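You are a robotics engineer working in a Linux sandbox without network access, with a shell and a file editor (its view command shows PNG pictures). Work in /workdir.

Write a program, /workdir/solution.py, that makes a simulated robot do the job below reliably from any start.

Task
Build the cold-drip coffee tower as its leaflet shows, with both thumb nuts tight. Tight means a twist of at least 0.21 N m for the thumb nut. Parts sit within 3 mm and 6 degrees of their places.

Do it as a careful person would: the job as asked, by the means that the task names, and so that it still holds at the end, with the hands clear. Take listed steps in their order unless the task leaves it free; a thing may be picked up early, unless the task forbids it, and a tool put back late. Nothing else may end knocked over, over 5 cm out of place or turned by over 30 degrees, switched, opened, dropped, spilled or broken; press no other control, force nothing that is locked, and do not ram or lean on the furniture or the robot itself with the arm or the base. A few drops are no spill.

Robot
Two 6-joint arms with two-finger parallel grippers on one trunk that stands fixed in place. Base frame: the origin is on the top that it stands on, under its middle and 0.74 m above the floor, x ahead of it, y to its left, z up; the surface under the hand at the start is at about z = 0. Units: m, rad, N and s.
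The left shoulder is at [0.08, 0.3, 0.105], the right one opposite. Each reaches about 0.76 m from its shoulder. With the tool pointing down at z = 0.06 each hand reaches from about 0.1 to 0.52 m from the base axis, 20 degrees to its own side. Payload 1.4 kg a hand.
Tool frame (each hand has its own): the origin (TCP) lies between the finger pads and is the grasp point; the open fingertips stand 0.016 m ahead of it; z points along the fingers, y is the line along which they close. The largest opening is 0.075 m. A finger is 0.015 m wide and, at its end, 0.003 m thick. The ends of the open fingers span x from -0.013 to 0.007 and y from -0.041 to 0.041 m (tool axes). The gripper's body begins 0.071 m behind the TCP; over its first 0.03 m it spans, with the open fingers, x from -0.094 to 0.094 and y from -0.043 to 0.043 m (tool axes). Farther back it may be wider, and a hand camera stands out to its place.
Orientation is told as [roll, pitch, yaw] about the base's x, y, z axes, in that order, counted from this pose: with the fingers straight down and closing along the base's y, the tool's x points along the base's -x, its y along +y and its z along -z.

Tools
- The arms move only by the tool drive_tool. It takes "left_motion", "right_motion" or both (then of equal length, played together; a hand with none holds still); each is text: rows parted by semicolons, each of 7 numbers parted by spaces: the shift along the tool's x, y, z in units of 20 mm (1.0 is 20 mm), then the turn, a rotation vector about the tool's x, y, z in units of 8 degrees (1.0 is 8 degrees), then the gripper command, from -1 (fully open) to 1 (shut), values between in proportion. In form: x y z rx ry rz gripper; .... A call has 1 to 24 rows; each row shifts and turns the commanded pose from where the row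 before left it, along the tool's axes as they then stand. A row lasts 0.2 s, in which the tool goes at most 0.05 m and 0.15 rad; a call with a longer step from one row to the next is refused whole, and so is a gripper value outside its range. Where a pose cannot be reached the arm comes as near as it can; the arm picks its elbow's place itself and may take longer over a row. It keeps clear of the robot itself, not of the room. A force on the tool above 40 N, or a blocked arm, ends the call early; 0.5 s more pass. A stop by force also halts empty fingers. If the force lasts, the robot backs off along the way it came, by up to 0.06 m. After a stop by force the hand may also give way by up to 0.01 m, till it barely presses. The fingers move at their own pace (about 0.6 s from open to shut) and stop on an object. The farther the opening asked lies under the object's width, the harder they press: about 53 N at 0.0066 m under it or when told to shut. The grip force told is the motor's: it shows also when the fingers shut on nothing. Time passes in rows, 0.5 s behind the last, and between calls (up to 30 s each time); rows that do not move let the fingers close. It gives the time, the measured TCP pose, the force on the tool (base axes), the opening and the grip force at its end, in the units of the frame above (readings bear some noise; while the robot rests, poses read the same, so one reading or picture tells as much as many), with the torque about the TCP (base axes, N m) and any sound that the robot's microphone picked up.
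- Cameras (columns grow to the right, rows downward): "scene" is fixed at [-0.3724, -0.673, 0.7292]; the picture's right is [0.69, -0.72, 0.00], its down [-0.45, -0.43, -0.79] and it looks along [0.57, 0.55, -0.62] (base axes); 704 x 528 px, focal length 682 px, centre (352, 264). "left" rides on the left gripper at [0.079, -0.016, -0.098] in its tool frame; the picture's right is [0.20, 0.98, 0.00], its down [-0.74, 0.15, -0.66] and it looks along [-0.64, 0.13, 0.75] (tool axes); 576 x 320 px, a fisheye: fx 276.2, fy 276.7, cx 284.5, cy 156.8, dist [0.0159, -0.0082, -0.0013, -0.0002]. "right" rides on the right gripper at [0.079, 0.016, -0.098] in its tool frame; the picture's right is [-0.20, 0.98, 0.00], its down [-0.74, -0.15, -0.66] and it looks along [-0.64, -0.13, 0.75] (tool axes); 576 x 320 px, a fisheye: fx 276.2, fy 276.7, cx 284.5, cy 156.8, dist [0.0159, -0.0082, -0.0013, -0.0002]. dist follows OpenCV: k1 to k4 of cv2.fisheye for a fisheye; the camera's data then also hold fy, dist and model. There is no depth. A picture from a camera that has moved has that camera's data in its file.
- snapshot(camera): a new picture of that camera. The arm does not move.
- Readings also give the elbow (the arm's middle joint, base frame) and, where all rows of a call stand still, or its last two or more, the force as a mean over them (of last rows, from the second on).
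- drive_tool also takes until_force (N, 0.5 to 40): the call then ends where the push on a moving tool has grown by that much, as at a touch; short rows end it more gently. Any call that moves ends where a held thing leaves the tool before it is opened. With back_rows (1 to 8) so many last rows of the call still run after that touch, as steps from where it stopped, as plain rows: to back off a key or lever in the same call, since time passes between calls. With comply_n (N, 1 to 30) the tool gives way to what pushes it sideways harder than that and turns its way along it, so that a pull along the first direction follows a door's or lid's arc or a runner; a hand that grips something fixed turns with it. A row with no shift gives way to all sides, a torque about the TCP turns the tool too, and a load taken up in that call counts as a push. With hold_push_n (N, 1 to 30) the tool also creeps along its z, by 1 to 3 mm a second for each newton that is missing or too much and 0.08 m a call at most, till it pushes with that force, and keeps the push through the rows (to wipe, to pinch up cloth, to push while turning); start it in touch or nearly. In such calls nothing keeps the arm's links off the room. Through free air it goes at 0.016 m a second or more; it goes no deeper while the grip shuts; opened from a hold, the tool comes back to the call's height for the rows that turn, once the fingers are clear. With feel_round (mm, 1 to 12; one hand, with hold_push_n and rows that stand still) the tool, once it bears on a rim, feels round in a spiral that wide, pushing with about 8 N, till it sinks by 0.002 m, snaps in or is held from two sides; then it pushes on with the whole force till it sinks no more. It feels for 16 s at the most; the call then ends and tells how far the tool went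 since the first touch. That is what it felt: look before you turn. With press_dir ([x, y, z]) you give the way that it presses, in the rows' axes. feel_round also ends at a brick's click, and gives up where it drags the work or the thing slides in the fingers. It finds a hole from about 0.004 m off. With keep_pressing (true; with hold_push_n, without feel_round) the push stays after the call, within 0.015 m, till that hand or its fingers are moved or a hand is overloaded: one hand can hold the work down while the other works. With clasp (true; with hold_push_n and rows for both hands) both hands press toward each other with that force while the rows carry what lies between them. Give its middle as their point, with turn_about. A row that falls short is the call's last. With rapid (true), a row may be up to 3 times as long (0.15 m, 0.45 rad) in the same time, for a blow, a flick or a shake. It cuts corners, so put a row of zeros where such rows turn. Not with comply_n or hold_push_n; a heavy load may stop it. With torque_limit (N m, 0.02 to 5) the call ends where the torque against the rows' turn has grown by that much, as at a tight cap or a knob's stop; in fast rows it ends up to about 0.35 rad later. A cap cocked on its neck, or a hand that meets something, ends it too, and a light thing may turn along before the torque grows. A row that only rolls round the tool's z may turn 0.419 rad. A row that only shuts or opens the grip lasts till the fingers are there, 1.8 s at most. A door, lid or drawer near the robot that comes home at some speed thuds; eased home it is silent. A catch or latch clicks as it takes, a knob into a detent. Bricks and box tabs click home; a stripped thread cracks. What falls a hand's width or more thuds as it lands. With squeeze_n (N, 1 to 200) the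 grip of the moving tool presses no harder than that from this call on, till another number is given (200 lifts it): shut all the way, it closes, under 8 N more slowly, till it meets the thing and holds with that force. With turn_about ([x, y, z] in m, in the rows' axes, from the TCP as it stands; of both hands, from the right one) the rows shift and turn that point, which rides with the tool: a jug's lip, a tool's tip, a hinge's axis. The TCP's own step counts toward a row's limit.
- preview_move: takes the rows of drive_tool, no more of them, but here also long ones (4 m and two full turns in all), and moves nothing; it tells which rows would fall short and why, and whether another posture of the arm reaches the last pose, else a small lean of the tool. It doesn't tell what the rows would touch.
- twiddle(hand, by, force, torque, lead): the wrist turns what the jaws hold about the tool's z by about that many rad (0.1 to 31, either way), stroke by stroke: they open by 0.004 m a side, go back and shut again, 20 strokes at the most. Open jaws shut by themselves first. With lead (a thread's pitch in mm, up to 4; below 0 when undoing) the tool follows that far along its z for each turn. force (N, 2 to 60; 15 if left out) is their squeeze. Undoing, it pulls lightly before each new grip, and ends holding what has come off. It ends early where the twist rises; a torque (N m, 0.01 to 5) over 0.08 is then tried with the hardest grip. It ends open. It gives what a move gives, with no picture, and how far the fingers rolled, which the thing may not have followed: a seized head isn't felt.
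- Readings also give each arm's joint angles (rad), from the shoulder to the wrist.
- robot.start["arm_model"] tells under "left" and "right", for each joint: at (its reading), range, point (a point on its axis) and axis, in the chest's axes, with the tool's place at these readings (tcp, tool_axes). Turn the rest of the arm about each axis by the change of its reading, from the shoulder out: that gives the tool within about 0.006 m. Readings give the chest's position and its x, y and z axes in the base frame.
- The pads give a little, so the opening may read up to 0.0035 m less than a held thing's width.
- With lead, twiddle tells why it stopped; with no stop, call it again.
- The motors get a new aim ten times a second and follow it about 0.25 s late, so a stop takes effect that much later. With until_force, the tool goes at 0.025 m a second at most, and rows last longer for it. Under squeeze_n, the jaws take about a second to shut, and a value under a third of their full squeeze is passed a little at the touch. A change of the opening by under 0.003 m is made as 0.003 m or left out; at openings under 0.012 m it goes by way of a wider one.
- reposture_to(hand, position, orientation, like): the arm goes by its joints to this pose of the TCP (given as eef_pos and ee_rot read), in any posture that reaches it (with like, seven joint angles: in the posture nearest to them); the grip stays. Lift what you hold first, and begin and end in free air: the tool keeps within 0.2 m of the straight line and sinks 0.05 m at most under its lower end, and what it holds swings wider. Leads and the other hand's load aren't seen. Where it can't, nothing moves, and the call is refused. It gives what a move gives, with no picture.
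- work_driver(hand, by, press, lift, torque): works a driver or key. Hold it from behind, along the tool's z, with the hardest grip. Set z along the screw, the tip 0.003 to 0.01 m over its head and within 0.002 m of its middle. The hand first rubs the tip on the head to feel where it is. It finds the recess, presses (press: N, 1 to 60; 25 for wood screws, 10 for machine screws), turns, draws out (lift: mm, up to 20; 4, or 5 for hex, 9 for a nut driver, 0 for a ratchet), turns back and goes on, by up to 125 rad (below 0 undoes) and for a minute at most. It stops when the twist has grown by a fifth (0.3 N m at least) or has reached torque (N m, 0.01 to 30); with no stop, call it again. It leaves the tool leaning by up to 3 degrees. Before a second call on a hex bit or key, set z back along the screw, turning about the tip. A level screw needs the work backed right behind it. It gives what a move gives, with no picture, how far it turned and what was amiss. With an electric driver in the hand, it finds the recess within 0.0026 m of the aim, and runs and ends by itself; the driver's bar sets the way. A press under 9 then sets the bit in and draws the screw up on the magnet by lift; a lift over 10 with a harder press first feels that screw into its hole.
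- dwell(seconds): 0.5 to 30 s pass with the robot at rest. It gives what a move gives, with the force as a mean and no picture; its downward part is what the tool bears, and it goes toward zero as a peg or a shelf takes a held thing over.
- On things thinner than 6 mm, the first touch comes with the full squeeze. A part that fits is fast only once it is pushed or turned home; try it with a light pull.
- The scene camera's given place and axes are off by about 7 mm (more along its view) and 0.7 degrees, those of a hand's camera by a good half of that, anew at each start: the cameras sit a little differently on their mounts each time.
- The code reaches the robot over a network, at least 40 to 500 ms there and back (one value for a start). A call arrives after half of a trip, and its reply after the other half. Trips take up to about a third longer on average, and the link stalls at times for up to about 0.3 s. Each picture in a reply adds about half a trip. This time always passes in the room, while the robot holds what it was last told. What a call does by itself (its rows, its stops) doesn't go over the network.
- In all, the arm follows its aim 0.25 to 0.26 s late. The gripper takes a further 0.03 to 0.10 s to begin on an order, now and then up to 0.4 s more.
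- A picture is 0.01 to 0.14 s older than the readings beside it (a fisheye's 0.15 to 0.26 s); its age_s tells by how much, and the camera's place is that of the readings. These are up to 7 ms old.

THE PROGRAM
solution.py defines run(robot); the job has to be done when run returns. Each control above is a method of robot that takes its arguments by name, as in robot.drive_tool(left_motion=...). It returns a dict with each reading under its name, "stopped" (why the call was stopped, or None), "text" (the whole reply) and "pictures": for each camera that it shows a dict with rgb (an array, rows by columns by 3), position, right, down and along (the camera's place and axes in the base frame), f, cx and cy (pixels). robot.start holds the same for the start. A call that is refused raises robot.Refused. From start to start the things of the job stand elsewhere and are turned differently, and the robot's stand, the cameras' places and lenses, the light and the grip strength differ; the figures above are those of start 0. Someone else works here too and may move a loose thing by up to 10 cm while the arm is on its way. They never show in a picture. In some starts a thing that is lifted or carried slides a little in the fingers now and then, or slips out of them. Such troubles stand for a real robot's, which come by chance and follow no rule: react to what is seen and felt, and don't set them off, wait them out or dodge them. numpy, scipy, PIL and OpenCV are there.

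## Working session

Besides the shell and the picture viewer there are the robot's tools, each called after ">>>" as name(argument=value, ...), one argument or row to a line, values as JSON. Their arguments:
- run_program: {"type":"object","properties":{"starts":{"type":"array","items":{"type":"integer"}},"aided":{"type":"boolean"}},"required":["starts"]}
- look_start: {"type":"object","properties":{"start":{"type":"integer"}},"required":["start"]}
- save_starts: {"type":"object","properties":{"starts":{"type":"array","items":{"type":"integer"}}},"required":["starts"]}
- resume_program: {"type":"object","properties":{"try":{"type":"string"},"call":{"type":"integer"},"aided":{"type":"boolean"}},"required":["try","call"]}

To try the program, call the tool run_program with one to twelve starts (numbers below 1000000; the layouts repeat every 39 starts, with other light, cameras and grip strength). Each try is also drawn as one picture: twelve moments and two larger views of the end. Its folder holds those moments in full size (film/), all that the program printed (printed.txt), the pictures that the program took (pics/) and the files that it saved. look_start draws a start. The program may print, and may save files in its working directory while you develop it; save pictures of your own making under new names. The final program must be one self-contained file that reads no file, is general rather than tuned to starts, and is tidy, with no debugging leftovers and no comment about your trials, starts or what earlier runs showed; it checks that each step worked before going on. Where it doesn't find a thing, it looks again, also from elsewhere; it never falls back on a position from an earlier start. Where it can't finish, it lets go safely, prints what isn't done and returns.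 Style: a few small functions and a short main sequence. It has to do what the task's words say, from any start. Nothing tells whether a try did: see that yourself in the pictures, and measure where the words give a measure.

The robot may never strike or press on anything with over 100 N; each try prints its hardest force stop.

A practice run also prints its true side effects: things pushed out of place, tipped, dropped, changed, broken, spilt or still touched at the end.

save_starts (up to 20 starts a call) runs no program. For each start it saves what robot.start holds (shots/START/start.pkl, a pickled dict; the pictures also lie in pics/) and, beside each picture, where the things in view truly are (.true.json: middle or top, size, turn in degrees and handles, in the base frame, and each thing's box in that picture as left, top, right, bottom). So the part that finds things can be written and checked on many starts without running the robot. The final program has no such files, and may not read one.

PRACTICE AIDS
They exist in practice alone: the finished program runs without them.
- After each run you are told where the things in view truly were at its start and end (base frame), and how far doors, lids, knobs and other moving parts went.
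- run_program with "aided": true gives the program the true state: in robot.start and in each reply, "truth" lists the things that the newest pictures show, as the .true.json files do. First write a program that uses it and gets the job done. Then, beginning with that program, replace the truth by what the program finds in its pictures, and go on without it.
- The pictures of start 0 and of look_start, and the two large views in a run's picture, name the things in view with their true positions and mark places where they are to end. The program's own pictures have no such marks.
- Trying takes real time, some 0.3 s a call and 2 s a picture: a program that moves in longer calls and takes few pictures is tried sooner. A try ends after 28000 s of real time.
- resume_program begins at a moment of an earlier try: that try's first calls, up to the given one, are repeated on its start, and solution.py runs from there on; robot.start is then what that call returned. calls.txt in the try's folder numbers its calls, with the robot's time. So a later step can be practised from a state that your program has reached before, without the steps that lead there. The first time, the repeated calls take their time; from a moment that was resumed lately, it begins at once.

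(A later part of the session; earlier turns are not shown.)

View /tmp/m.png

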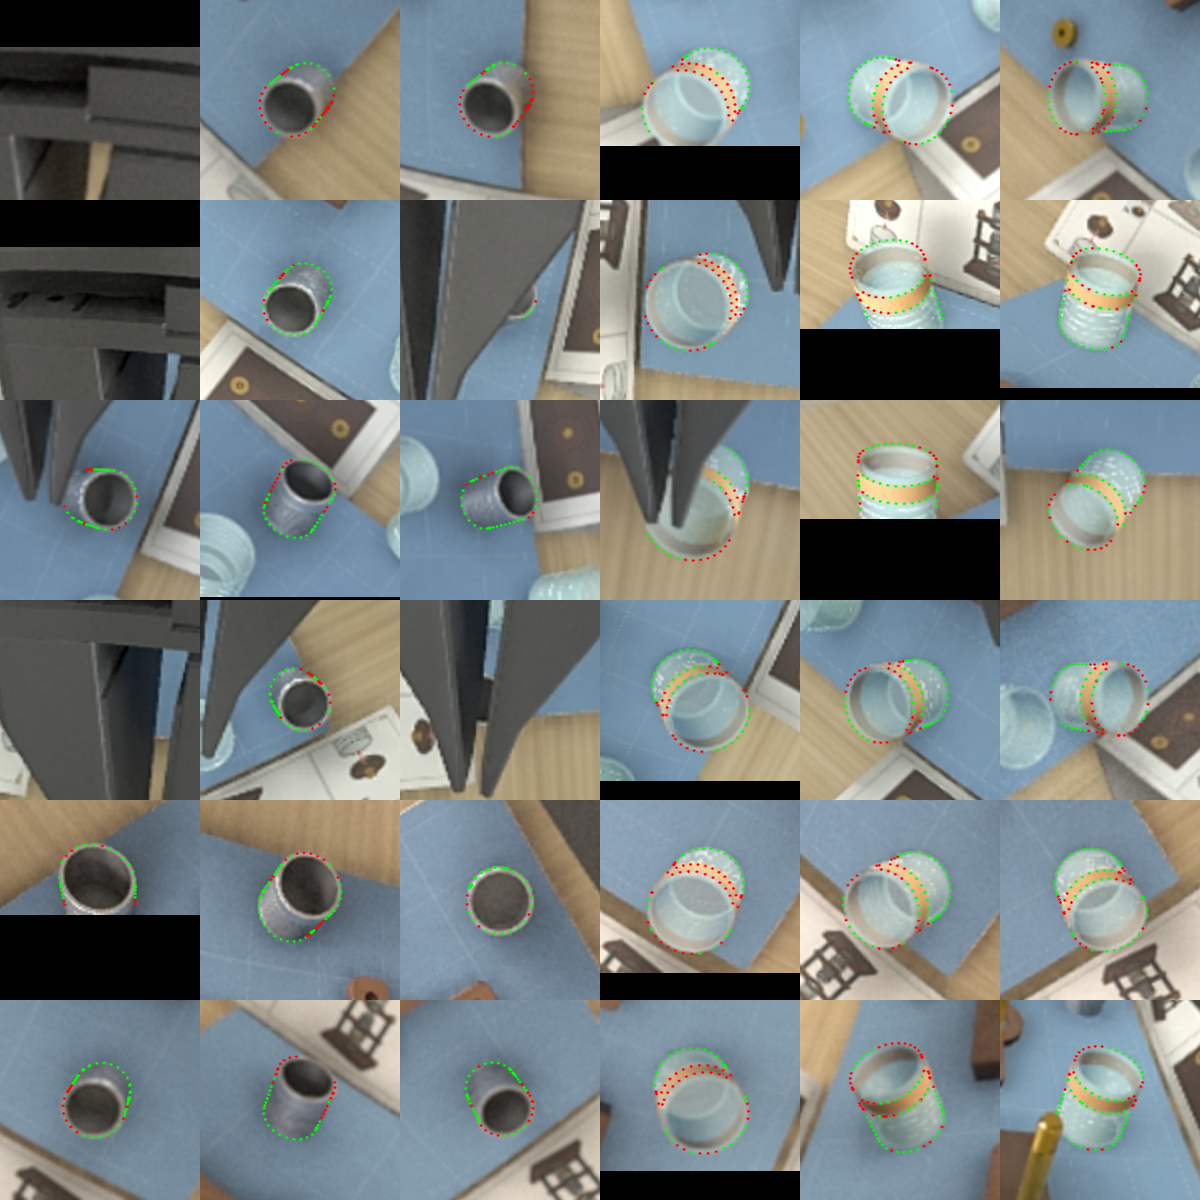

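```bash
cd /workdir; ls; ls src dev runs; wc -l src/* dev/*; cat mk.sh
```

```text
dev
mk.sh
pics
runs
shots
solution.py
src
start0
dev:
ba.py
cal0.py
carve.py
dettest.py
dims.py
e1.py
e2.py
e3.py
e4.py
errmodel.py
fake.py
kin.py
layouts.py
leadfit.py
leads.py
log.py
mot0.py
plantest.py
replay.py
show.py
sub.py
survey_opt.py
view.py
x1.py
x2.py
x3.py
x4.py

runs:
003_start0
004_start0
005_start0
006_start0
007_start35
008_start17
008_start2
008_start22
008_start9
009_start0
009_start35
010_start35
011_start0
011_start12
011_start35
012_start0
012_start35
013_start12
013_start35

src:
a_geo.py
b_shapes.py
c_arm.py
d_see.py
e_fit.py
f_rig.py
g_find.py
h_plan.py
i_work.py
   251 src/a_geo.py
    49 src/b_shapes.py
   211 src/c_arm.py
   165 src/d_see.py
   117 src/e_fit.py
   167 src/f_rig.py
   117 src/g_find.py
   140 src/h_plan.py
   108 src/i_work.py
    67 dev/ba.py
    57 dev/cal0.py
    30 dev/carve.py
    25 dev/dettest.py
    54 dev/dims.py
    16 dev/e1.py
    23 dev/e2.py
    20 dev/e3.py
     2 dev/e4.py
    28 dev/errmodel.py
    37 dev/fake.py
    31 dev/kin.py
    24 dev/layouts.py
    30 dev/leadfit.py
    17 dev/leads.py
    86 dev/log.py
    60 dev/mot0.py
    21 dev/plantest.py
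    77 dev/replay.py
     9 dev/show.py
     2 dev/sub.py
    47 dev/survey_opt.py
    22 dev/view.py
    36 dev/x1.py
    25 dev/x2.py
     5 dev/x3.py
    37 dev/x4.py
  2213 total
#!/bin/sh
# mk.sh [experiment] : builds solution.py
cd /workdir
if [ -n "$1" ]; then cat src/[a-y]_*.py dev/log.py dev/$1.py > solution.py; else cat src/[a-z]_*.py > solution.py; fi
```

```bash
cd /workdir; cat src/a_geo.py src/b_shapes.py
```

```text
"""Builds the cold-drip coffee tower of the leaflet with two arms and their hand cameras.

A survey calibrates the arms and finds the parts. A Kalman filter then keeps the arms' errors and
every pose up to date from the outlines seen in each picture, and each step is planned against
those poses, carried out and checked by eye. Poses are 4 x 4 matrices; units are m, rad and N.
"""
from collections import namedtuple
from functools import cached_property, lru_cache

import cv2
import numpy as np
from scipy import ndimage, sparse
from scipy.linalg import block_diag
from scipy.optimize import nnls
from scipy.spatial import ConvexHull
from scipy.spatial.transform import Rotation

MM = 1e-3
DEG = np.pi / 180
norm = np.linalg.norm
inv = np.linalg.inv


class Trouble(Exception):
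    """A step did not work."""


class Stopped(Trouble):
    """A move ended early."""


# ---------------------------------------------------------------- poses and kinematics

def shift(x=0., y=0., z=0.):
    offset = np.stack(np.broadcast_arrays(x, y, z), -1)
    pose = np.tile(np.eye(4), offset.shape[:-1] + (1, 1))
    pose[..., :3, 3] = offset
    return pose


def spin(axis, angle):
    pose = np.tile(np.eye(4), np.shape(angle) + (1, 1))
    i, j = (axis + 1) % 3, (axis + 2) % 3
    pose[..., i, i] = pose[..., j, j] = np.cos(angle)
    pose[..., j, i], pose[..., i, j] = np.sin(angle), -np.sin(angle)
    return pose


def nudge(step):
    """The pose of a shift and a rotation vector."""
    pose = shift(*step.T[:3])
    pose[..., :3, :3] = Rotation.from_rotvec(step[..., 3:]).as_matrix()
    return pose


def step_of(pose):
    return np.concatenate([pose[..., :3, 3], Rotation.from_matrix(pose[..., :3, :3]).as_rotvec()], -1)


def carry(pose, points):
    return points @ np.swapaxes(pose[..., :3, :3], -1, -2) + pose[..., None, :3, 3]


def unit(vectors):
    return vectors / (norm(vectors, axis=-1, keepdims=True) + 1e-12)


def adjoint(pose):
    """Maps a small step in the pose's own axes to the same motion in the outer frame."""
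    turn = pose[:3, :3]
    return np.block([[turn, np.cross(pose[:3, 3], turn.T).T], [np.zeros((3, 3)), turn]])


DOWN = np.diag([-1., 1, -1, 1])
SIDES = {'left': 1, 'right': -1}
LINKS = [(shift(), 2), (shift(.02), 1), (shift(z=.264), 1), (shift(-.06, 0, .245), 1),
         (shift(z=.074), 0), (shift(), 2)]
TCP = shift(.044, 0, .1663)
LOW = np.array([-2.5, -1.536, .035, -1.536, -1.536, -2.059])
HIGH = np.array([2.5, 2.059, 3.054, 1.536, 1.536, 2.059])


def pointing(heading, tilt):
    """The tool's axes with the fingers leaning from straight down by tilt, toward heading."""
    return spin(2, heading) @ spin(1, -np.asarray(tilt)) @ DOWN


def frames(stand, q):
    """The frames of the six joints and, last, the tool, for an arm on this stand."""
    chain = [stand]
    for (link, axis), angle in zip(LINKS, np.moveaxis(q, -1, 0)):
        chain.append(chain[-1] @ link @ spin(axis, angle))
    return chain[1:] + [chain[-1] @ TCP]


def solve(stand, pose):
    """The joint angles of a tool pose; nan where it is too far away."""
    pose = inv(stand) @ pose
    x, y, z = np.moveaxis((pose @ inv(TCP))[..., :3, 3], -1, 0)
    swing = np.arctan2(y, x)
    wrist = spin(2, -swing) @ pose
    pitch = np.arctan2(wrist[..., 0, 2], wrist[..., 2, 2]) % (2 * np.pi)
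    out, up = np.hypot(x, y) - .02 - .074 * np.sin(pitch), z - .074 * np.cos(pitch)
    upper, fore = .264, np.hypot(.06, .245)
    cosine = (out ** 2 + up ** 2 - upper ** 2 - fore ** 2) / (2 * upper * fore)
    bend = np.arccos(np.where(abs(cosine) < 1, cosine, np.nan))
    shoulder = np.arctan2(out, up) - np.arctan2(fore * np.sin(bend), upper + fore * cosine)
    elbow = bend + np.arctan2(.06, .245)
    return np.stack([swing, shoulder, elbow, pitch - shoulder - elbow,
                     -np.arcsin(np.clip(wrist[..., 1, 2], -1, 1)),
                     np.arctan2(wrist[..., 1, 0], wrist[..., 1, 1])], -1)


def twists(stand, q):
    """The motion in the base frame for a unit turn of each joint, as columns."""
    return np.stack([adjoint(frame)[:, 3 + axis] for frame, (_, axis) in zip(frames(stand, q), LINKS)], 1)


# ---------------------------------------------------------------- shapes

def span(a, b, c):
    """Where a t^2 + 2 b t + c is negative."""
    root = np.sqrt(np.where(b * b > a * c, b * b - a * c, np.nan))
    return (-b - root) / a, (-b + root) / a


class Solid:
    """A simple body with a colour and points all over its surface."""

    @cached_property
    def ball(self):
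        centre = (self.points.min(0) + self.points.max(0)) / 2
        return centre, 1.03 * norm(self.points - centre, axis=1).max()


class Round(Solid):
    """A cylinder along z with an optional bore, given in mm."""

    def __init__(self, colour, radius, low, high, bore=0., x=0.):
        self.colour = colour
        self.radius, self.low, self.high, self.bore, self.x = np.array([radius, low, high, bore, x]) * MM
        levels = np.linspace(self.low, self.high, 2 + int((high - low) / 8))
        self.points = np.vstack([self.circle(self.radius, z, 8 * MM)[0] for z in levels])

    def circle(self, radius, z, gap):
        angle = np.linspace(0, 2 * np.pi, 4 * max(2, int(1.6 * radius / gap)), endpoint=False)
        cos, sin = np.cos(angle), np.sin(angle)
        return np.c_[self.x + radius * cos, radius * sin, z + 0 * cos], np.c_[-sin, cos, 0 * cos]

    def distance(self, points):
        out = np.hypot(points[:, 0] - self.x, points[:, 1])
        side = np.maximum(out - self.radius, self.bore - out if self.bore else -1)
        end = np.maximum(self.low - points[:, 2], points[:, 2] - self.high)
        return np.where((side > 0) & (end > 0), np.hypot(side, end), np.maximum(side, end))

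    def hit(self, eye, rays):
        flat = eye[:2] - [self.x, 0]
        a, b, c = (rays[:, :2] ** 2).sum(1) + 1e-12, rays[:, :2] @ flat, flat @ flat
        ends = (np.array([[self.low], [self.high]]) - eye[2]) / (rays[:, 2] + 1e-12)
        near, far = span(a, b, c - self.radius ** 2)
        near, far = np.maximum(near, ends.min(0)), np.minimum(far, ends.max(0))
        if self.bore:
            enter, leave = span(a, b, c - self.bore ** 2)
            near = np.where((enter < near) & (near < leave), leave, near)
        return np.where((near < far) & (near > 0), near, np.inf)

    def edges(self, eye, gap):
        """Points and directions of the rims and of the sides as seen from the eye."""
        lines = [self.circle(r, z, gap) for r in (self.radius, self.bore) if r for z in (self.low, self.high)]
        bearing = np.arctan2(eye[1], eye[0] - self.x)
        half = np.arccos(min(1, self.radius / np.hypot(eye[0] - self.x, eye[1])))
        for angle in bearing - half, bearing + half:
            x, y = self.x + self.radius * np.cos(angle), self.radius * np.sin(angle)
            lines.append(segment(np.array([x, y, self.low]), np.array([x, y, self.high]), gap))
        return lines


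def segment(a, b, gap):
    count = 1 + int(norm(b - a) / gap)
    return a + np.outer(np.arange(count) + .5, b - a) / count, np.tile(unit(b - a), (count, 1))


class Hull(Solid):
    """The convex hull of corners given in mm."""

    def __init__(self, colour, corners):
        self.colour = colour
        hull = ConvexHull(np.array(corners) * MM)
        self.planes = np.unique(hull.equations.round(7), axis=0)
        self.lines = [hull.points[np.intersect1d(hull.simplices[i], hull.simplices[j])]
                      for i, others in enumerate(hull.neighbors) for j in others
                      if i < j and hull.equations[i, :3] @ hull.equations[j, :3] < .999]
        grid = np.mgrid[tuple(slice(a, b, 8 * MM) for a, b in zip(hull.min_bound, hull.max_bound + 8 * MM))]
        grid = grid.reshape(3, -1).T
        heights = grid @ self.planes[:, :3].T + self.planes[:, 3]
        faces = grid - heights.max(1)[:, None] * self.planes[heights.argmax(1), :3]
        faces = faces[(abs(heights.max(1)) < 4.1 * MM) & (self.distance(faces) < 1e-6)]
        self.points = np.vstack([hull.points, faces] + [points for points, _ in self.edges(None, 8 * MM)])

    def distance(self, points):
        return (self.planes[:, :3] @ points.T + self.planes[:, 3:]).max(0)

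    def hit(self, eye, rays):
        slope = self.planes[:, :3] @ rays.T + 1e-12
        reach = -(self.planes[:, :3] @ eye + self.planes[:, 3])[:, None] / slope
        near, far = np.where(slope < 0, reach, -np.inf).max(0), np.where(slope > 0, reach, np.inf).min(0)
        return np.where((near < far) & (near > 0), near, np.inf)

    def edges(self, eye, gap):
        return [segment(a, b, gap) for a, b in self.lines]


def box(colour, xs, ys, zs, bevels=((0, 0, 0),)):
    """A box whose corners are drawn in by each of the bevels."""
    return Hull(colour, [(xs[i] + dx * (1 - 2 * i), ys[j] + dy * (1 - 2 * j), zs[k] + dz * (1 - 2 * k))
                         for i, j, k in np.ndindex(2, 2, 2) for dx, dy, dz in bevels])


class Thing:
    """Solids that move as one. The pose is in the base frame, or in the tool's while an arm holds it."""

    def __init__(self, kind, pose, solids=None):
        self.kind, self.local, self.holder = kind, pose, None
        self.solids = solids or SHAPES[kind]
        self.points = np.vstack([solid.points for solid in self.solids])
        self.middle = (self.points.min(0) + self.points.max(0)) / 2

    @property
    def pose(self):
        return self.holder.pose @ self.local if self.holder else self.local

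    @property
    def centre(self):
        return carry(self.pose, self.middle[None])[0]

    def distance(self, points):
        inside = carry(inv(self.pose), points)
        return np.min([solid.distance(inside) for solid in self.solids], 0)

    def meet(self, eye, rays):
        """How far rays in the thing's own frame go till they meet it, and the colour there."""
        reach, colour = np.full(len(rays), np.inf), np.full(len(rays), -1)
        for solid in self.solids:
            centre, radius = solid.ball
            clear = (centre - eye) @ (centre - eye) - radius ** 2
            near = np.flatnonzero(rays @ (centre - eye) > (clear ** .5 if clear > 0 else -np.inf))
            if len(near):
                met = solid.hit(eye, rays[near])
                first = met < reach[near]
                reach[near[first]], colour[near[first]] = met[first], COLOURS.index(solid.colour)
        return reach, colour


# Each thing has its origin under its middle, and z along its axis.
SHAPES = {
    'table': [box('table', (-200, 640), (-700, 700), (-30, 0))],
    'board': [box('blue', (-164, 164), (-429.3, 429.3), (9.9, 10)), box('table', (-165, 165), (-430, 430), (0, 9.9)),
              box('vague', (42, 112), (-229, -159), (10, 32))],
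    'base': [box('vague', (-99, 99), (-54.2, 54.2), (0, 7)),
             box('wood', (-100, 100), (-55, 55), (6, 25), 1.5 * (1 - np.eye(3))), Round('vague', 36.5, 24, 28, 30)]
            + [Round('brass', *part, x=x) for x in (-75, 75) for part in ((4, 25, 216.5), (3, 216.5, 219))],
    'carafe': [Round('glass', 29, 0, 66, 27), Round('glass', 27.5, 0, 3), Round('orange', 29.6, 45.5, 59.5, 28.9)],
    'tube': [Round('dark', 9, 0, 80, 4.5)],
    'shelf': [Round('wood', 36, 0, 10, 21.5)] + [box('wood', xs, (-14, 14), (0, 10), 3.5 * np.eye(3)[:2]) for xs in ((-90, -28), (28, 90))],
    'grounds': [Round('glass', 20, 0, 16), Round('glass', 26, 16, 54, 24)],
    'strainer': [Round('steel', 21.5, 0, 3), Round('steel', 21.7, 3, 45.5, 19.5)],
    'flask': [Round('brass', 2.5, 0, 4), Round('brass', 7, 4, 10.5), Round('glass', 20, 10.5, 20.5), Round('glass', 29, 20.5, 78.5, 27)],
    'lid': [Round('wood', 25, 0, 7), Round('wood', 29, 7, 14), Round('brass', 9, 14, 28), Round('brass', 7, 28, 30)],
    'nut': [Round('brass', 8, 0, 4, 4), Round('brass', 13.8, 4, 14, 4)],
    'leaflet': [Hull('paper', [(x, y, z) for x, z in ((-97, 0), (-97, 12), (25, 265), (50, 265), (97, 0)) for y in (-210, 210)])],
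    'mast': [Round('vague', 52, 0, 110), Round('vague', 35, 110, 900)],
}


def finger(side, opening):
    """The tip and the root of a finger, from cuts across it: z, least x and thickness."""
    cuts = [(16, -9, 3), (-22, -40, 13), (-60, -94, 27)]
    return [Hull('dark', [(x, side * (opening / 2 + y), z) for z, back, thick in pair
                          for x in (7, back) for y in (0, thick)]) for pair in zip(cuts, cuts[1:])]


@lru_cache(None)
def hand(side, opening):
    """The solids of a gripper in its tool frame, for an opening in mm."""
    eye = -18 * side
    stalk = [(x, y + dy, z + dz) for x, y, z in ((-15, 0, -125), (88, eye, -113)) for dy in (-6, 6) for dz in (-6, 6)]
    return finger(1, opening) + finger(-1, opening) + [
        box('dark', (-96, 9), (-43, 43), (-88, -60)), box('dark', (-97, -17), (-28, 28), (-112, -88)),
        Round('dark', 31, -200, -88, x=-44), Hull('dark', stalk),
        box('dark', (76, 102), (eye - 13, eye + 13), (-124, -98))]


def limb(joint, start, end, radius):
    """A link as a rod between two points (x, z) of a joint's frame, in mm."""
    dx, dz = np.subtract(end, start)
    return joint, shift(start[0] * MM, 0, start[1] * MM) @ spin(1, np.arctan2(dx, dz)), Round('dark', radius, -25, np.hypot(dx, dz) + 25)


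LIMBS = [limb(1, (0, 0), (0, 264), 45), limb(2, (0, 0), (-60, 50), 45), limb(2, (-60, 50), (-60, 245), 40),
         limb(3, (0, 0), (-50, 70), 40), limb(3, (-65, 74), (0, 74), 35)]
```

```bash
cd /workdir; cat src/c_arm.py src/d_see.py
```

```text
# ---------------------------------------------------------------- the arms

OPEN, SHUT = .075, .004
# How far each joint trails its command, unloaded and for each N m; the links' weights and their places.
DRAG = np.array([[7, 3, 5, 11, 11.5, 14.5], [0, 2.3, 2.3, 4.5, 12, 0]]) * 1e-3
WEIGHTS = [(0, 0, 0, 0), (9.8, 0, 0, .13), (8.8, -.06, 0, .13), (4.4, -.04, 0, .06), (3.9, 0, 0, .03), (6.9, .005, 0, .08)]
# How far an arm may truly be from its readings: joint offsets, backlash, sag, a slowly changing
# rest, the shift and turn of its stand, and those of the camera on its mount.
SPREAD = np.r_[.02, .02, .03, .04, .04, .04, [.003] * 6, 1e-5, .03, .03, .06, .1, .3,
               [.001] * 6, [.003] * 3, .015, .02, 1e-5, [.003] * 3, [.005] * 3]
WOBBLE, STAND, MOUNT = slice(18, 24), slice(24, 30), slice(30, 36)


class Arm:
    """One arm: its readings, its last command, and what is known of its friction and errors."""

    def __init__(self, name, start):
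        self.name, self.side = name, SIDES[name]
        self.plan = shift(.06, .3 * self.side, .105)
        self.errors, self.held, self.opening, self.aim = np.zeros(len(SPREAD)), None, OPEN, None
        self.leads, self.way, self.gains = np.zeros((2, 6)), np.zeros(6), np.ones(3, np.float32)
        self.read(start)
        picture = start['pictures'][name]
        camera = shift(*picture['position'])
        camera[:3, :3] = Rotation.from_matrix(np.c_[picture['right'], picture['down'], picture['along']]).as_matrix()
        self.mount = inv(self.pose) @ camera

    def read(self, reply):
        told = shift(*reply[self.name + '_eef_pos'])
        told[:3, :3] = Rotation.from_euler('xyz', reply[self.name + '_ee_rot']).as_matrix()
        self.reading = solve(self.plan, told @ DOWN)
        self.aim = self.reading if self.aim is None else self.aim
        self.width = reply[self.name + '_gripper_width']
        self.torque = np.array(reply[self.name + '_wrist_torque'])
        self.correct()

    def error_map(self, q, lead):
        """The joints' errors for a unit of each of the arm's error terms."""
        motion = twists(self.plan, q)
        centre = carry(frames(self.plan, q)[-1], np.array([[-.04, 0, -.1]]))[0]
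        weight = -(motion[2] + np.cross(motion[3:].T, centre)[:, 2])
        return np.hstack([np.eye(6), np.diag(-np.tanh(lead / .004)), np.diag(weight), np.eye(6)])

    def correct(self):
        """Works out the true joint angles and tool pose from the readings."""
        self.map = self.error_map(self.reading, self.aim - self.reading)
        self.q = self.reading + self.map @ self.errors[:WOBBLE.stop]
        self.stand = self.plan @ nudge(self.errors[STAND])
        self.pose = frames(self.stand, self.q)[-1]

    @property
    def camera(self):
        """The camera's pose in the tool frame."""
        return self.mount @ nudge(self.errors[MOUNT])

    def slack(self, q):
        """How far true joint angles are inside their useful ranges; -1 where there are none."""
        bend, q = q[..., 2], q - self.errors[:6]
        out = .02 + .264 * np.sin(q[..., 1]) + .252 * np.sin(q[..., 1] + bend - .24) + .074 * np.sin(q[..., 1:4].sum(-1))
        return np.nan_to_num(np.min([np.minimum(q - LOW, HIGH - q).min(-1), bend - .5, 2.75 - bend, 4 * out - .15], 0), nan=-1)

    def drag(self, q):
        """The lead that the command needs to move each joint down, and up."""
        chain, motion = frames(self.plan, q), twists(self.plan, q)
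        moments = [weight * carry(frame, np.array([place]))[0] for frame, (weight, *place) in zip(chain, WEIGHTS)]
        beyond = np.cumsum(np.c_[moments, np.array(WEIGHTS)[:, 0]][::-1], 0)[::-1]
        load = motion[2] * beyond[:, 3] + np.cross(motion[3:].T, beyond[:, :3])[:, 2]
        return np.outer([-1, 1], DRAG[0] + DRAG[1] * abs(load)) + self.leads

    def command(self, q, lead):
        """The command that holds the joints at true angles with this lead."""
        return np.clip(q + lead - self.error_map(q, lead) @ self.errors[:WOBBLE.stop], LOW + .003, HIGH - .003)

    def aims(self, path):
        """The commands that take the joints along a true path in spite of their friction."""
        lead, last, out = self.aim - self.reading, self.q, [self.aim]
        for q in path:
            moving = np.clip(lead + 10 * (q - last), *self.drag(q))
            lead, self.way = np.where(abs(q - last) > 1e-5, moving, lead), np.where(abs(q - last) > 1e-5, np.sign(q - last), self.way)
            aim, last = self.command(q, lead), q
            step = step_of(inv(frames(self.plan, out[-1])[-1]) @ frames(self.plan, aim)[-1])
            out.extend(np.linspace(out[-1], aim, 2 + int(max(norm(step[:3]) / .048, norm(step[3:]) / .145)))[1:])
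        return out[1:]

    def learn(self, moved, gain):
        """Takes the friction that the joints showed in the last free move into the next ones."""
        surprise = self.aim - self.reading - self.drag(self.q)
        self.leads += gain * np.clip(surprise, -.012, .012) * (moved & (np.outer([-1, 1], self.way) > 0))

    def rows(self, aims):
        """The text of drive_tool for these commands, which become the arm's last."""
        poses = frames(self.plan, np.array([self.aim] + list(aims)))[-1]
        steps = step_of(inv(poses[:-1]) @ poses[1:]) / np.repeat([.02, 8 * DEG], 3)
        self.aim = aims[-1]
        return '; '.join(' '.join('%.6f' % value for value in [*step, 1 - 2 * self.opening / OPEN]) for step in steps)

    def things(self, q=None, opening=None):
        """The arm's gripper and links as things in the way."""
        chain = frames(self.stand, self.q if q is None else q)
        gripper = Thing('hand', chain[-1], hand(self.side, round((opening or self.width) / MM)))
        return [gripper] + [Thing('link', chain[joint] @ pose, [solid]) for joint, pose, solid in LIMBS]


def paced(path, pace=1.):
    """Samples a dense joint path at the rate of rows, easing in and out."""
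    poses = frames(shift(), path)[-1]
    steps = step_of(inv(poses[:-1]) @ poses[1:])
    cost = np.max([norm(steps[:, :3], axis=1) / .04, norm(steps[:, 3:], axis=1) / .11,
                   abs(np.diff(path, axis=0)).max(1) / .16], 0)
    along = np.r_[0, np.cumsum(cost / pace + 1e-9)]
    beat = np.arange(int(along[-1]) + 4)
    speed = np.minimum(np.minimum((beat + 1) / 3, ((len(beat) - beat) / 4) ** 2), 1)
    marks = np.cumsum(speed) / speed.sum() * along[-1]
    return np.stack([np.interp(marks, along, joint) for joint in path.T], 1)


def between(a, b, gap=.03):
    return np.linspace(a, b, 2 + int(abs(b - a).max() / gap))


def straight(arm, start, end, gap=.004):
    """The joint path of a straight move of the tool."""
    step = step_of(inv(start) @ end)
    count = 2 + int(max(norm(step[:3]), .1 * norm(step[3:])) / gap)
    return solve(arm.stand, np.array([start @ nudge(step * part) for part in np.linspace(0, 1, count)]))


# ---------------------------------------------------------------- keeping clear

class Space:
    """Tells how much room an arm has to spare, with its fingers at any of some openings and with a load."""
    FAR = .025

    def __init__(self, arm, things, openings, load=()):
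        self.arm = arm
        self.solids = []
        for thing in things:
            for solid in thing.solids:
                points = carry(thing.pose, solid.points)
                self.solids.append((solid, inv(thing.pose), points.min(0) - self.FAR, points.max(0) + self.FAR))
        points = np.vstack([solid.points for opening in openings for solid in hand(arm.side, round(opening / MM))] + list(load))
        margins = np.minimum(.001 + .06 * np.hypot(points[:, 0], points[:, 2] - .012), .007)
        cells = np.where(margins < .003, .002, np.where(margins < .006, .007, .011))[:, None]
        chosen = np.unique(np.c_[(points / cells).round(), cells], axis=0, return_index=True)[1]
        self.points, self.margins = points[chosen], margins[chosen]
        self.balls = [(joint, carry(pose, np.linspace([0, 0, 0], [0, 0, solid.high + solid.low], 2 + int(solid.high / .035))),
                       solid.radius + .005) for joint, pose, solid in LIMBS]

    def room(self, points, margins):
        """The least distance of each set of points from the things, less the points' margins."""
        flat, reach = points.reshape(-1, 3), np.max(margins)
        columns, least = flat.T.copy(), np.minimum(flat[:, 2], self.FAR + reach)
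        lowest, highest = columns.min(1) - reach, columns.max(1) + reach
        for solid, into, low, high in self.solids:
            if (lowest < high).all() and (highest > low).all():
                near = np.flatnonzero(((columns > low[:, None] - reach) & (columns < high[:, None] + reach)).all(0))
                least[near] = np.minimum(least[near], solid.distance(carry(into, flat[near])))
        return (least.reshape(points.shape[:-1]) - margins).min(-1)

    def __call__(self, q):
        shape, q = np.shape(q)[:-1], np.reshape(q, (-1, 6))
        out = np.full(len(q), -1.)
        able = np.flatnonzero(self.arm.slack(q) > .01)
        for part in (able[i:i + 40] for i in range(0, len(able), 40)):
            chain = frames(self.arm.stand, q[part])
            points = carry(chain[-1], self.points)
            links = [self.room(carry(chain[joint], centres), radius) for joint, centres, radius in self.balls]
            x, y, z = np.moveaxis(carry(inv(chain[1]), points[:, ::5]), -1, 0)
            own = np.sqrt(x ** 2 + y ** 2 + (z - np.clip(z, -.02, .27)) ** 2).min(1) - .068
            foot = norm(points[:, ::5] - [.06, .3 * self.arm.side, .04], axis=-1).min(1) - .1
            out[part] = np.min([self.room(points, self.margins), own, foot] + links, 0)
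        return out.reshape(shape)


def route(space, start, goal, rng):
    """Corners of a clear joint path, by growing a tree from either end."""
    ends = np.array([start, goal])
    rooms = space(ends)

    def clear(a, b):
        path = between(a, b, .025)
        away = abs(path[:, None] - ends).max(-1)
        need = np.minimum((np.minimum(rooms, .003) - .001 + .05 * away).min(1), .012)
        return all((space(path[i::4]) >= need[i::4]).all() for i in range(min(4, len(path))))

    def branch(tree, q):
        node = min(tree, key=lambda node: norm(node[-1] - q))
        return node + [q] if clear(node[-1], q) else None

    trees = [[[start]], [[goal]]]
    path = [start, goal] if clear(start, goal) else None
    for attempt in range(1500):
        if path:
            break
        grown, other = trees[attempt % 2], trees[1 - attempt % 2]
        node = grown[rng.integers(len(grown))][-1]
        lifted = solve(space.arm.stand, shift(*rng.normal([0, 0, .07], .04)) @ frames(space.arm.stand, node)[-1])
        q = lifted if attempt % 3 == 0 else node + rng.normal([0, -.2, -.2, 0, 0, 0], .3) * rng.uniform(.2, 1.5)
        limb = space(q) > .005 and branch(grown, q)
        if limb:
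            grown.append(limb)
            rest = branch(other, q)
            path = rest and (limb + rest[-2::-1])[::1 - 2 * (attempt % 2)]
    if not path:
        raise Trouble('no clear way for the %s arm' % space.arm.name)
    corners = [0]
    while corners[-1] < len(path) - 1:
        corners.append(next(j for j in range(len(path) - 1, 0, -1) if j == corners[-1] + 1 or clear(path[corners[-1]], path[j])))
    return [path[i] for i in corners]


# ---------------------------------------------------------------- pictures

# Each material's mean and spread in red against blue, in greenness and in brightness, all as logarithms.
TINTS = {
    'blue': [(-.42, .028, 4.85), (.05, .016, .3)], 'table': [(.41, .066, 5.), (.08, .02, .3)],
    'wood': [(.5, -.018, 4.25), (.16, .026, .4)], 'brass': [(1.15, .32, 4.35), (.32, .11, .5)],
    'glass': [(-.15, .085, 5.1), (.12, .028, .3)], 'orange': [(.79, .08, 4.85), (.07, .028, .35)],
    'steel': [(-.06, 0, 4.7), (.1, .025, .5)], 'dark': [(-.04, 0, 3.7), (.11, .028, .45)],
    'paper': [(.06, .025, 5.25), (.08, .02, .25)]}
COLOURS = [*TINTS, 'vague']
GAMMA = 2.
BLUE = np.array([100, 128, 152])


def materials(rgb):
    """For each pixel, how likely it shows each material."""
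    red, green, blue = np.log(np.moveaxis(rgb, -1, 0) + 8)
    tint = np.array([red - blue, green - (red + blue) / 2, (red + green + blue) / 3])
    likely = np.array([(1 + sum(((value - mean) / spread) ** 2 for value, mean, spread in zip(tint, *each)) / 6) ** -4.5
                       / float(np.prod(each[1])) for each in TINTS.values()])
    return np.moveaxis(likely / (likely.sum(0) + 3), 0, -1)


def balance(views):
    """The gains that give the board its usual blue in these pictures of one camera."""
    seen = []
    for view in views:
        pixels = np.mgrid[40:536:4, 2:320:4].reshape(2, -1).T
        rays = view.rays(pixels) @ view.pose[:3, :3].T
        ground = view.pose[:3, 3] + rays * (view.pose[2, 3] / np.maximum(-rays[:, 2:], 1e-3))
        rgb = view.rgb[pixels[:, 1], pixels[:, 0]].astype(float)
        seen.append(rgb[(abs(ground[:, :2] - [.32, 0]) < [.2, .6]).all(1) & (rgb[:, 2] > 1.18 * rgb[:, 0] + 4)])
    return np.float32(BLUE / np.median(np.vstack(seen), 0))


class View:
    """A hand camera's picture, with the state of the robot when it was taken."""

    def __init__(self, arm, picture, arms):
        self.arm, self.rgb = arm, picture['rgb']
        self.focal, self.centre = np.array([picture['f'], picture['fy']]), np.array([picture['cx'], picture['cy']])
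        self.lens = np.r_[picture['dist'][::-1], 1]
        self.joints = {each: (each.reading, each.map) for each in arms}
        self.limbs = arm.things()[:1] + [thing for each in arms if each is not arm for thing in each.things()]
        self.noise = np.zeros(6)

    @cached_property
    def image(self):
        return cv2.GaussianBlur((self.rgb * self.arm.gains) ** GAMMA, (0, 0), .6)

    @cached_property
    def materials(self):
        return np.uint8(255 * materials(self.image ** (1 / GAMMA)))

    def inside(self, pixels):
        return (abs(pixels - self.centre) < self.centre - 4).all(-1) & (norm(pixels - self.centre, axis=-1) < 290)

    def tool(self, arm):
        """An arm's tool pose, and its motion for a unit of each of the arm's errors but the mount's."""
        reading, error_map = self.joints[arm]
        q = reading + error_map @ arm.errors[:WOBBLE.stop] + self.noise * (arm is self.arm)
        return frames(arm.stand, q)[-1], np.hstack([twists(arm.stand, q) @ error_map, adjoint(arm.stand)])

    def locate(self):
        """Sets the camera's pose, and gives its motion for a unit of each of the arm's error terms."""
        tool, motion = self.tool(self.arm)
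        self.pose, self.limbs[0].local = tool @ self.arm.camera, tool
        return np.hstack([motion, adjoint(self.pose)])

    def pixels(self, points):
        """Where points of the base frame lie in the picture."""
        points = (points - self.pose[:3, 3]) @ self.pose[:3, :3]
        out = np.hypot(points[:, 0], points[:, 1]) + 1e-12
        angle = np.minimum(np.arctan2(out, points[:, 2]), 1.5)
        return points[:, :2] * (angle * np.polyval(self.lens, angle ** 2) / out)[:, None] * self.focal + self.centre

    def rays(self, pixels):
        """The lines of sight of pixels, in the camera's axes."""
        flat = (pixels - self.centre) / self.focal
        angle = out = norm(flat, axis=1) + 1e-12
        for _ in range(4):
            angle = out / np.polyval(self.lens, angle ** 2)
        return np.c_[flat * (np.sin(angle) / out)[:, None], np.cos(angle)]

    def pose_of(self, thing):
        return self.tool(thing.holder)[0] @ thing.local if thing.holder in self.joints else thing.pose

    def cast(self, things, rays):
        """The distance, thing's number and colour that each ray from the camera meets first."""
        reach, owner, colour = np.full(len(rays), np.inf), np.full(len(rays), -1), np.full(len(rays), -1)
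        for number, thing in enumerate(things):
            into = inv(self.pose_of(thing)) @ self.pose
            met, shown = thing.meet(into[:3, 3], rays @ into[:3, :3].T)
            first = met < reach
            reach[first], owner[first], colour[first] = met[first], number, shown[first]
        return reach, owner, colour

    def own_hand(self):
        """The pixels that the camera's own fingers and palm cover."""
        mask = np.zeros(self.rgb.shape[:2], np.uint8)
        for solid in self.limbs[0].solids[:5]:
            spots = self.pixels(carry(self.limbs[0].pose, solid.points))
            cv2.fillConvexPoly(mask, cv2.convexHull(spots.round().astype(np.int32)), 1)
        return mask


def matches(views):
    """Features seen in two pictures: the pictures' numbers and the two lines of sight."""
    sift = cv2.SIFT_create(1200, contrastThreshold=.012, enable_precise_upscale=True)
    features, pairs = [], []
    for view in views:
        free = np.uint8(cv2.dilate(view.own_hand(), np.ones((25, 25))) == 0)
        free[:, :30] = free[:, -35:] = 0
        spots, marks = sift.detectAndCompute(cv2.cvtColor(view.rgb, cv2.COLOR_RGB2GRAY), free)
        features.append((view.rays(np.array([spot.pt for spot in spots])), np.sqrt(marks / marks.sum(1)[:, None])))
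    for i, (rays, marks) in enumerate(features):
        for j, (other_rays, other_marks) in enumerate(features[:i]):
            gaps = 2 - 2 * marks @ other_marks.T
            best, two = gaps.argmin(1), np.partition(gaps, 1, axis=1)
            good = (two[:, 0] < .55 * two[:, 1]) & (gaps.argmin(0)[best] == np.arange(len(best)))
            if good.sum() >= 8:
                pairs.append(np.c_[np.tile([i, j], (good.sum(), 1)), rays[good], other_rays[best[good]]])
    return np.vstack(pairs)


def calibrate(arms, views):
    """Sets the arms' errors so that the lines of sight of matched features meet; gives their covariance."""
    for view in views:
        view.locate()
    pairs = matches(views)
    first, second = pairs[:, :2].T.astype(int)
    size, columns = len(SPREAD), (pairs[:, :2, None].astype(int) * 6 + np.arange(6)).ravel()
    spread = np.r_[SPREAD, SPREAD, np.tile(SPREAD[WOBBLE], len(views))]
    state = np.zeros(len(spread))
    for turn in range(22):
        motion = np.zeros((len(views), 6, len(state)))
        for i, view in enumerate(views):
            own = view.locate()
            motion[i, :, arms.index(view.arm) * size:][:, :size] = own
            motion[i, :, 2 * size + 6 * i:][:, :6] = own[:, WOBBLE]
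        poses = np.array([view.pose for view in views])
        a, b = [(poses[index, :3, :3] @ rays[..., None])[..., 0] for index, rays in ((first, pairs[:, 2:5]), (second, pairs[:, 5:]))]
        from_a, from_b = poses[first, :3, 3], poses[second, :3, 3]
        across_a, across_b = np.cross(from_b - from_a, a), np.cross(b, from_b - from_a)
        scale = norm(np.c_[across_a, across_b], axis=1)
        miss = (across_a * b).sum(1) / scale
        pull = np.cross(a, b) - (miss / scale)[:, None] * (np.cross(a, across_a) + np.cross(across_b, b))
        slope = np.c_[-pull, np.cross(a, across_b) - np.cross(from_a, pull), pull, np.cross(b, across_a) + np.cross(from_b, pull)]
        width = max(.0015, .05 * .75 ** turn)
        weight = 1 / (1 + (miss / width) ** 2) / width
        slope = sparse.csr_matrix(((slope * (weight / scale)[:, None]).ravel(), columns, np.arange(len(miss) + 1) * 12),
                                  (len(miss), 6 * len(views)))
        motion = motion.reshape(-1, len(state))
        information = motion.T @ (slope.T @ slope).toarray() @ motion + np.diag(spread ** -2)
        state -= np.linalg.solve(information, motion.T @ (slope.T @ (miss * weight)) + state / spread ** 2)
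        for arm, errors in zip(arms, state[:2 * size].reshape(2, -1)):
            arm.errors = errors.copy()
            arm.correct()
        for view, noise in zip(views, state[2 * size:].reshape(-1, 6)):
            view.noise = noise
    for view in views:
        view.locate()
    return inv(information)[:2 * size, :2 * size]
```

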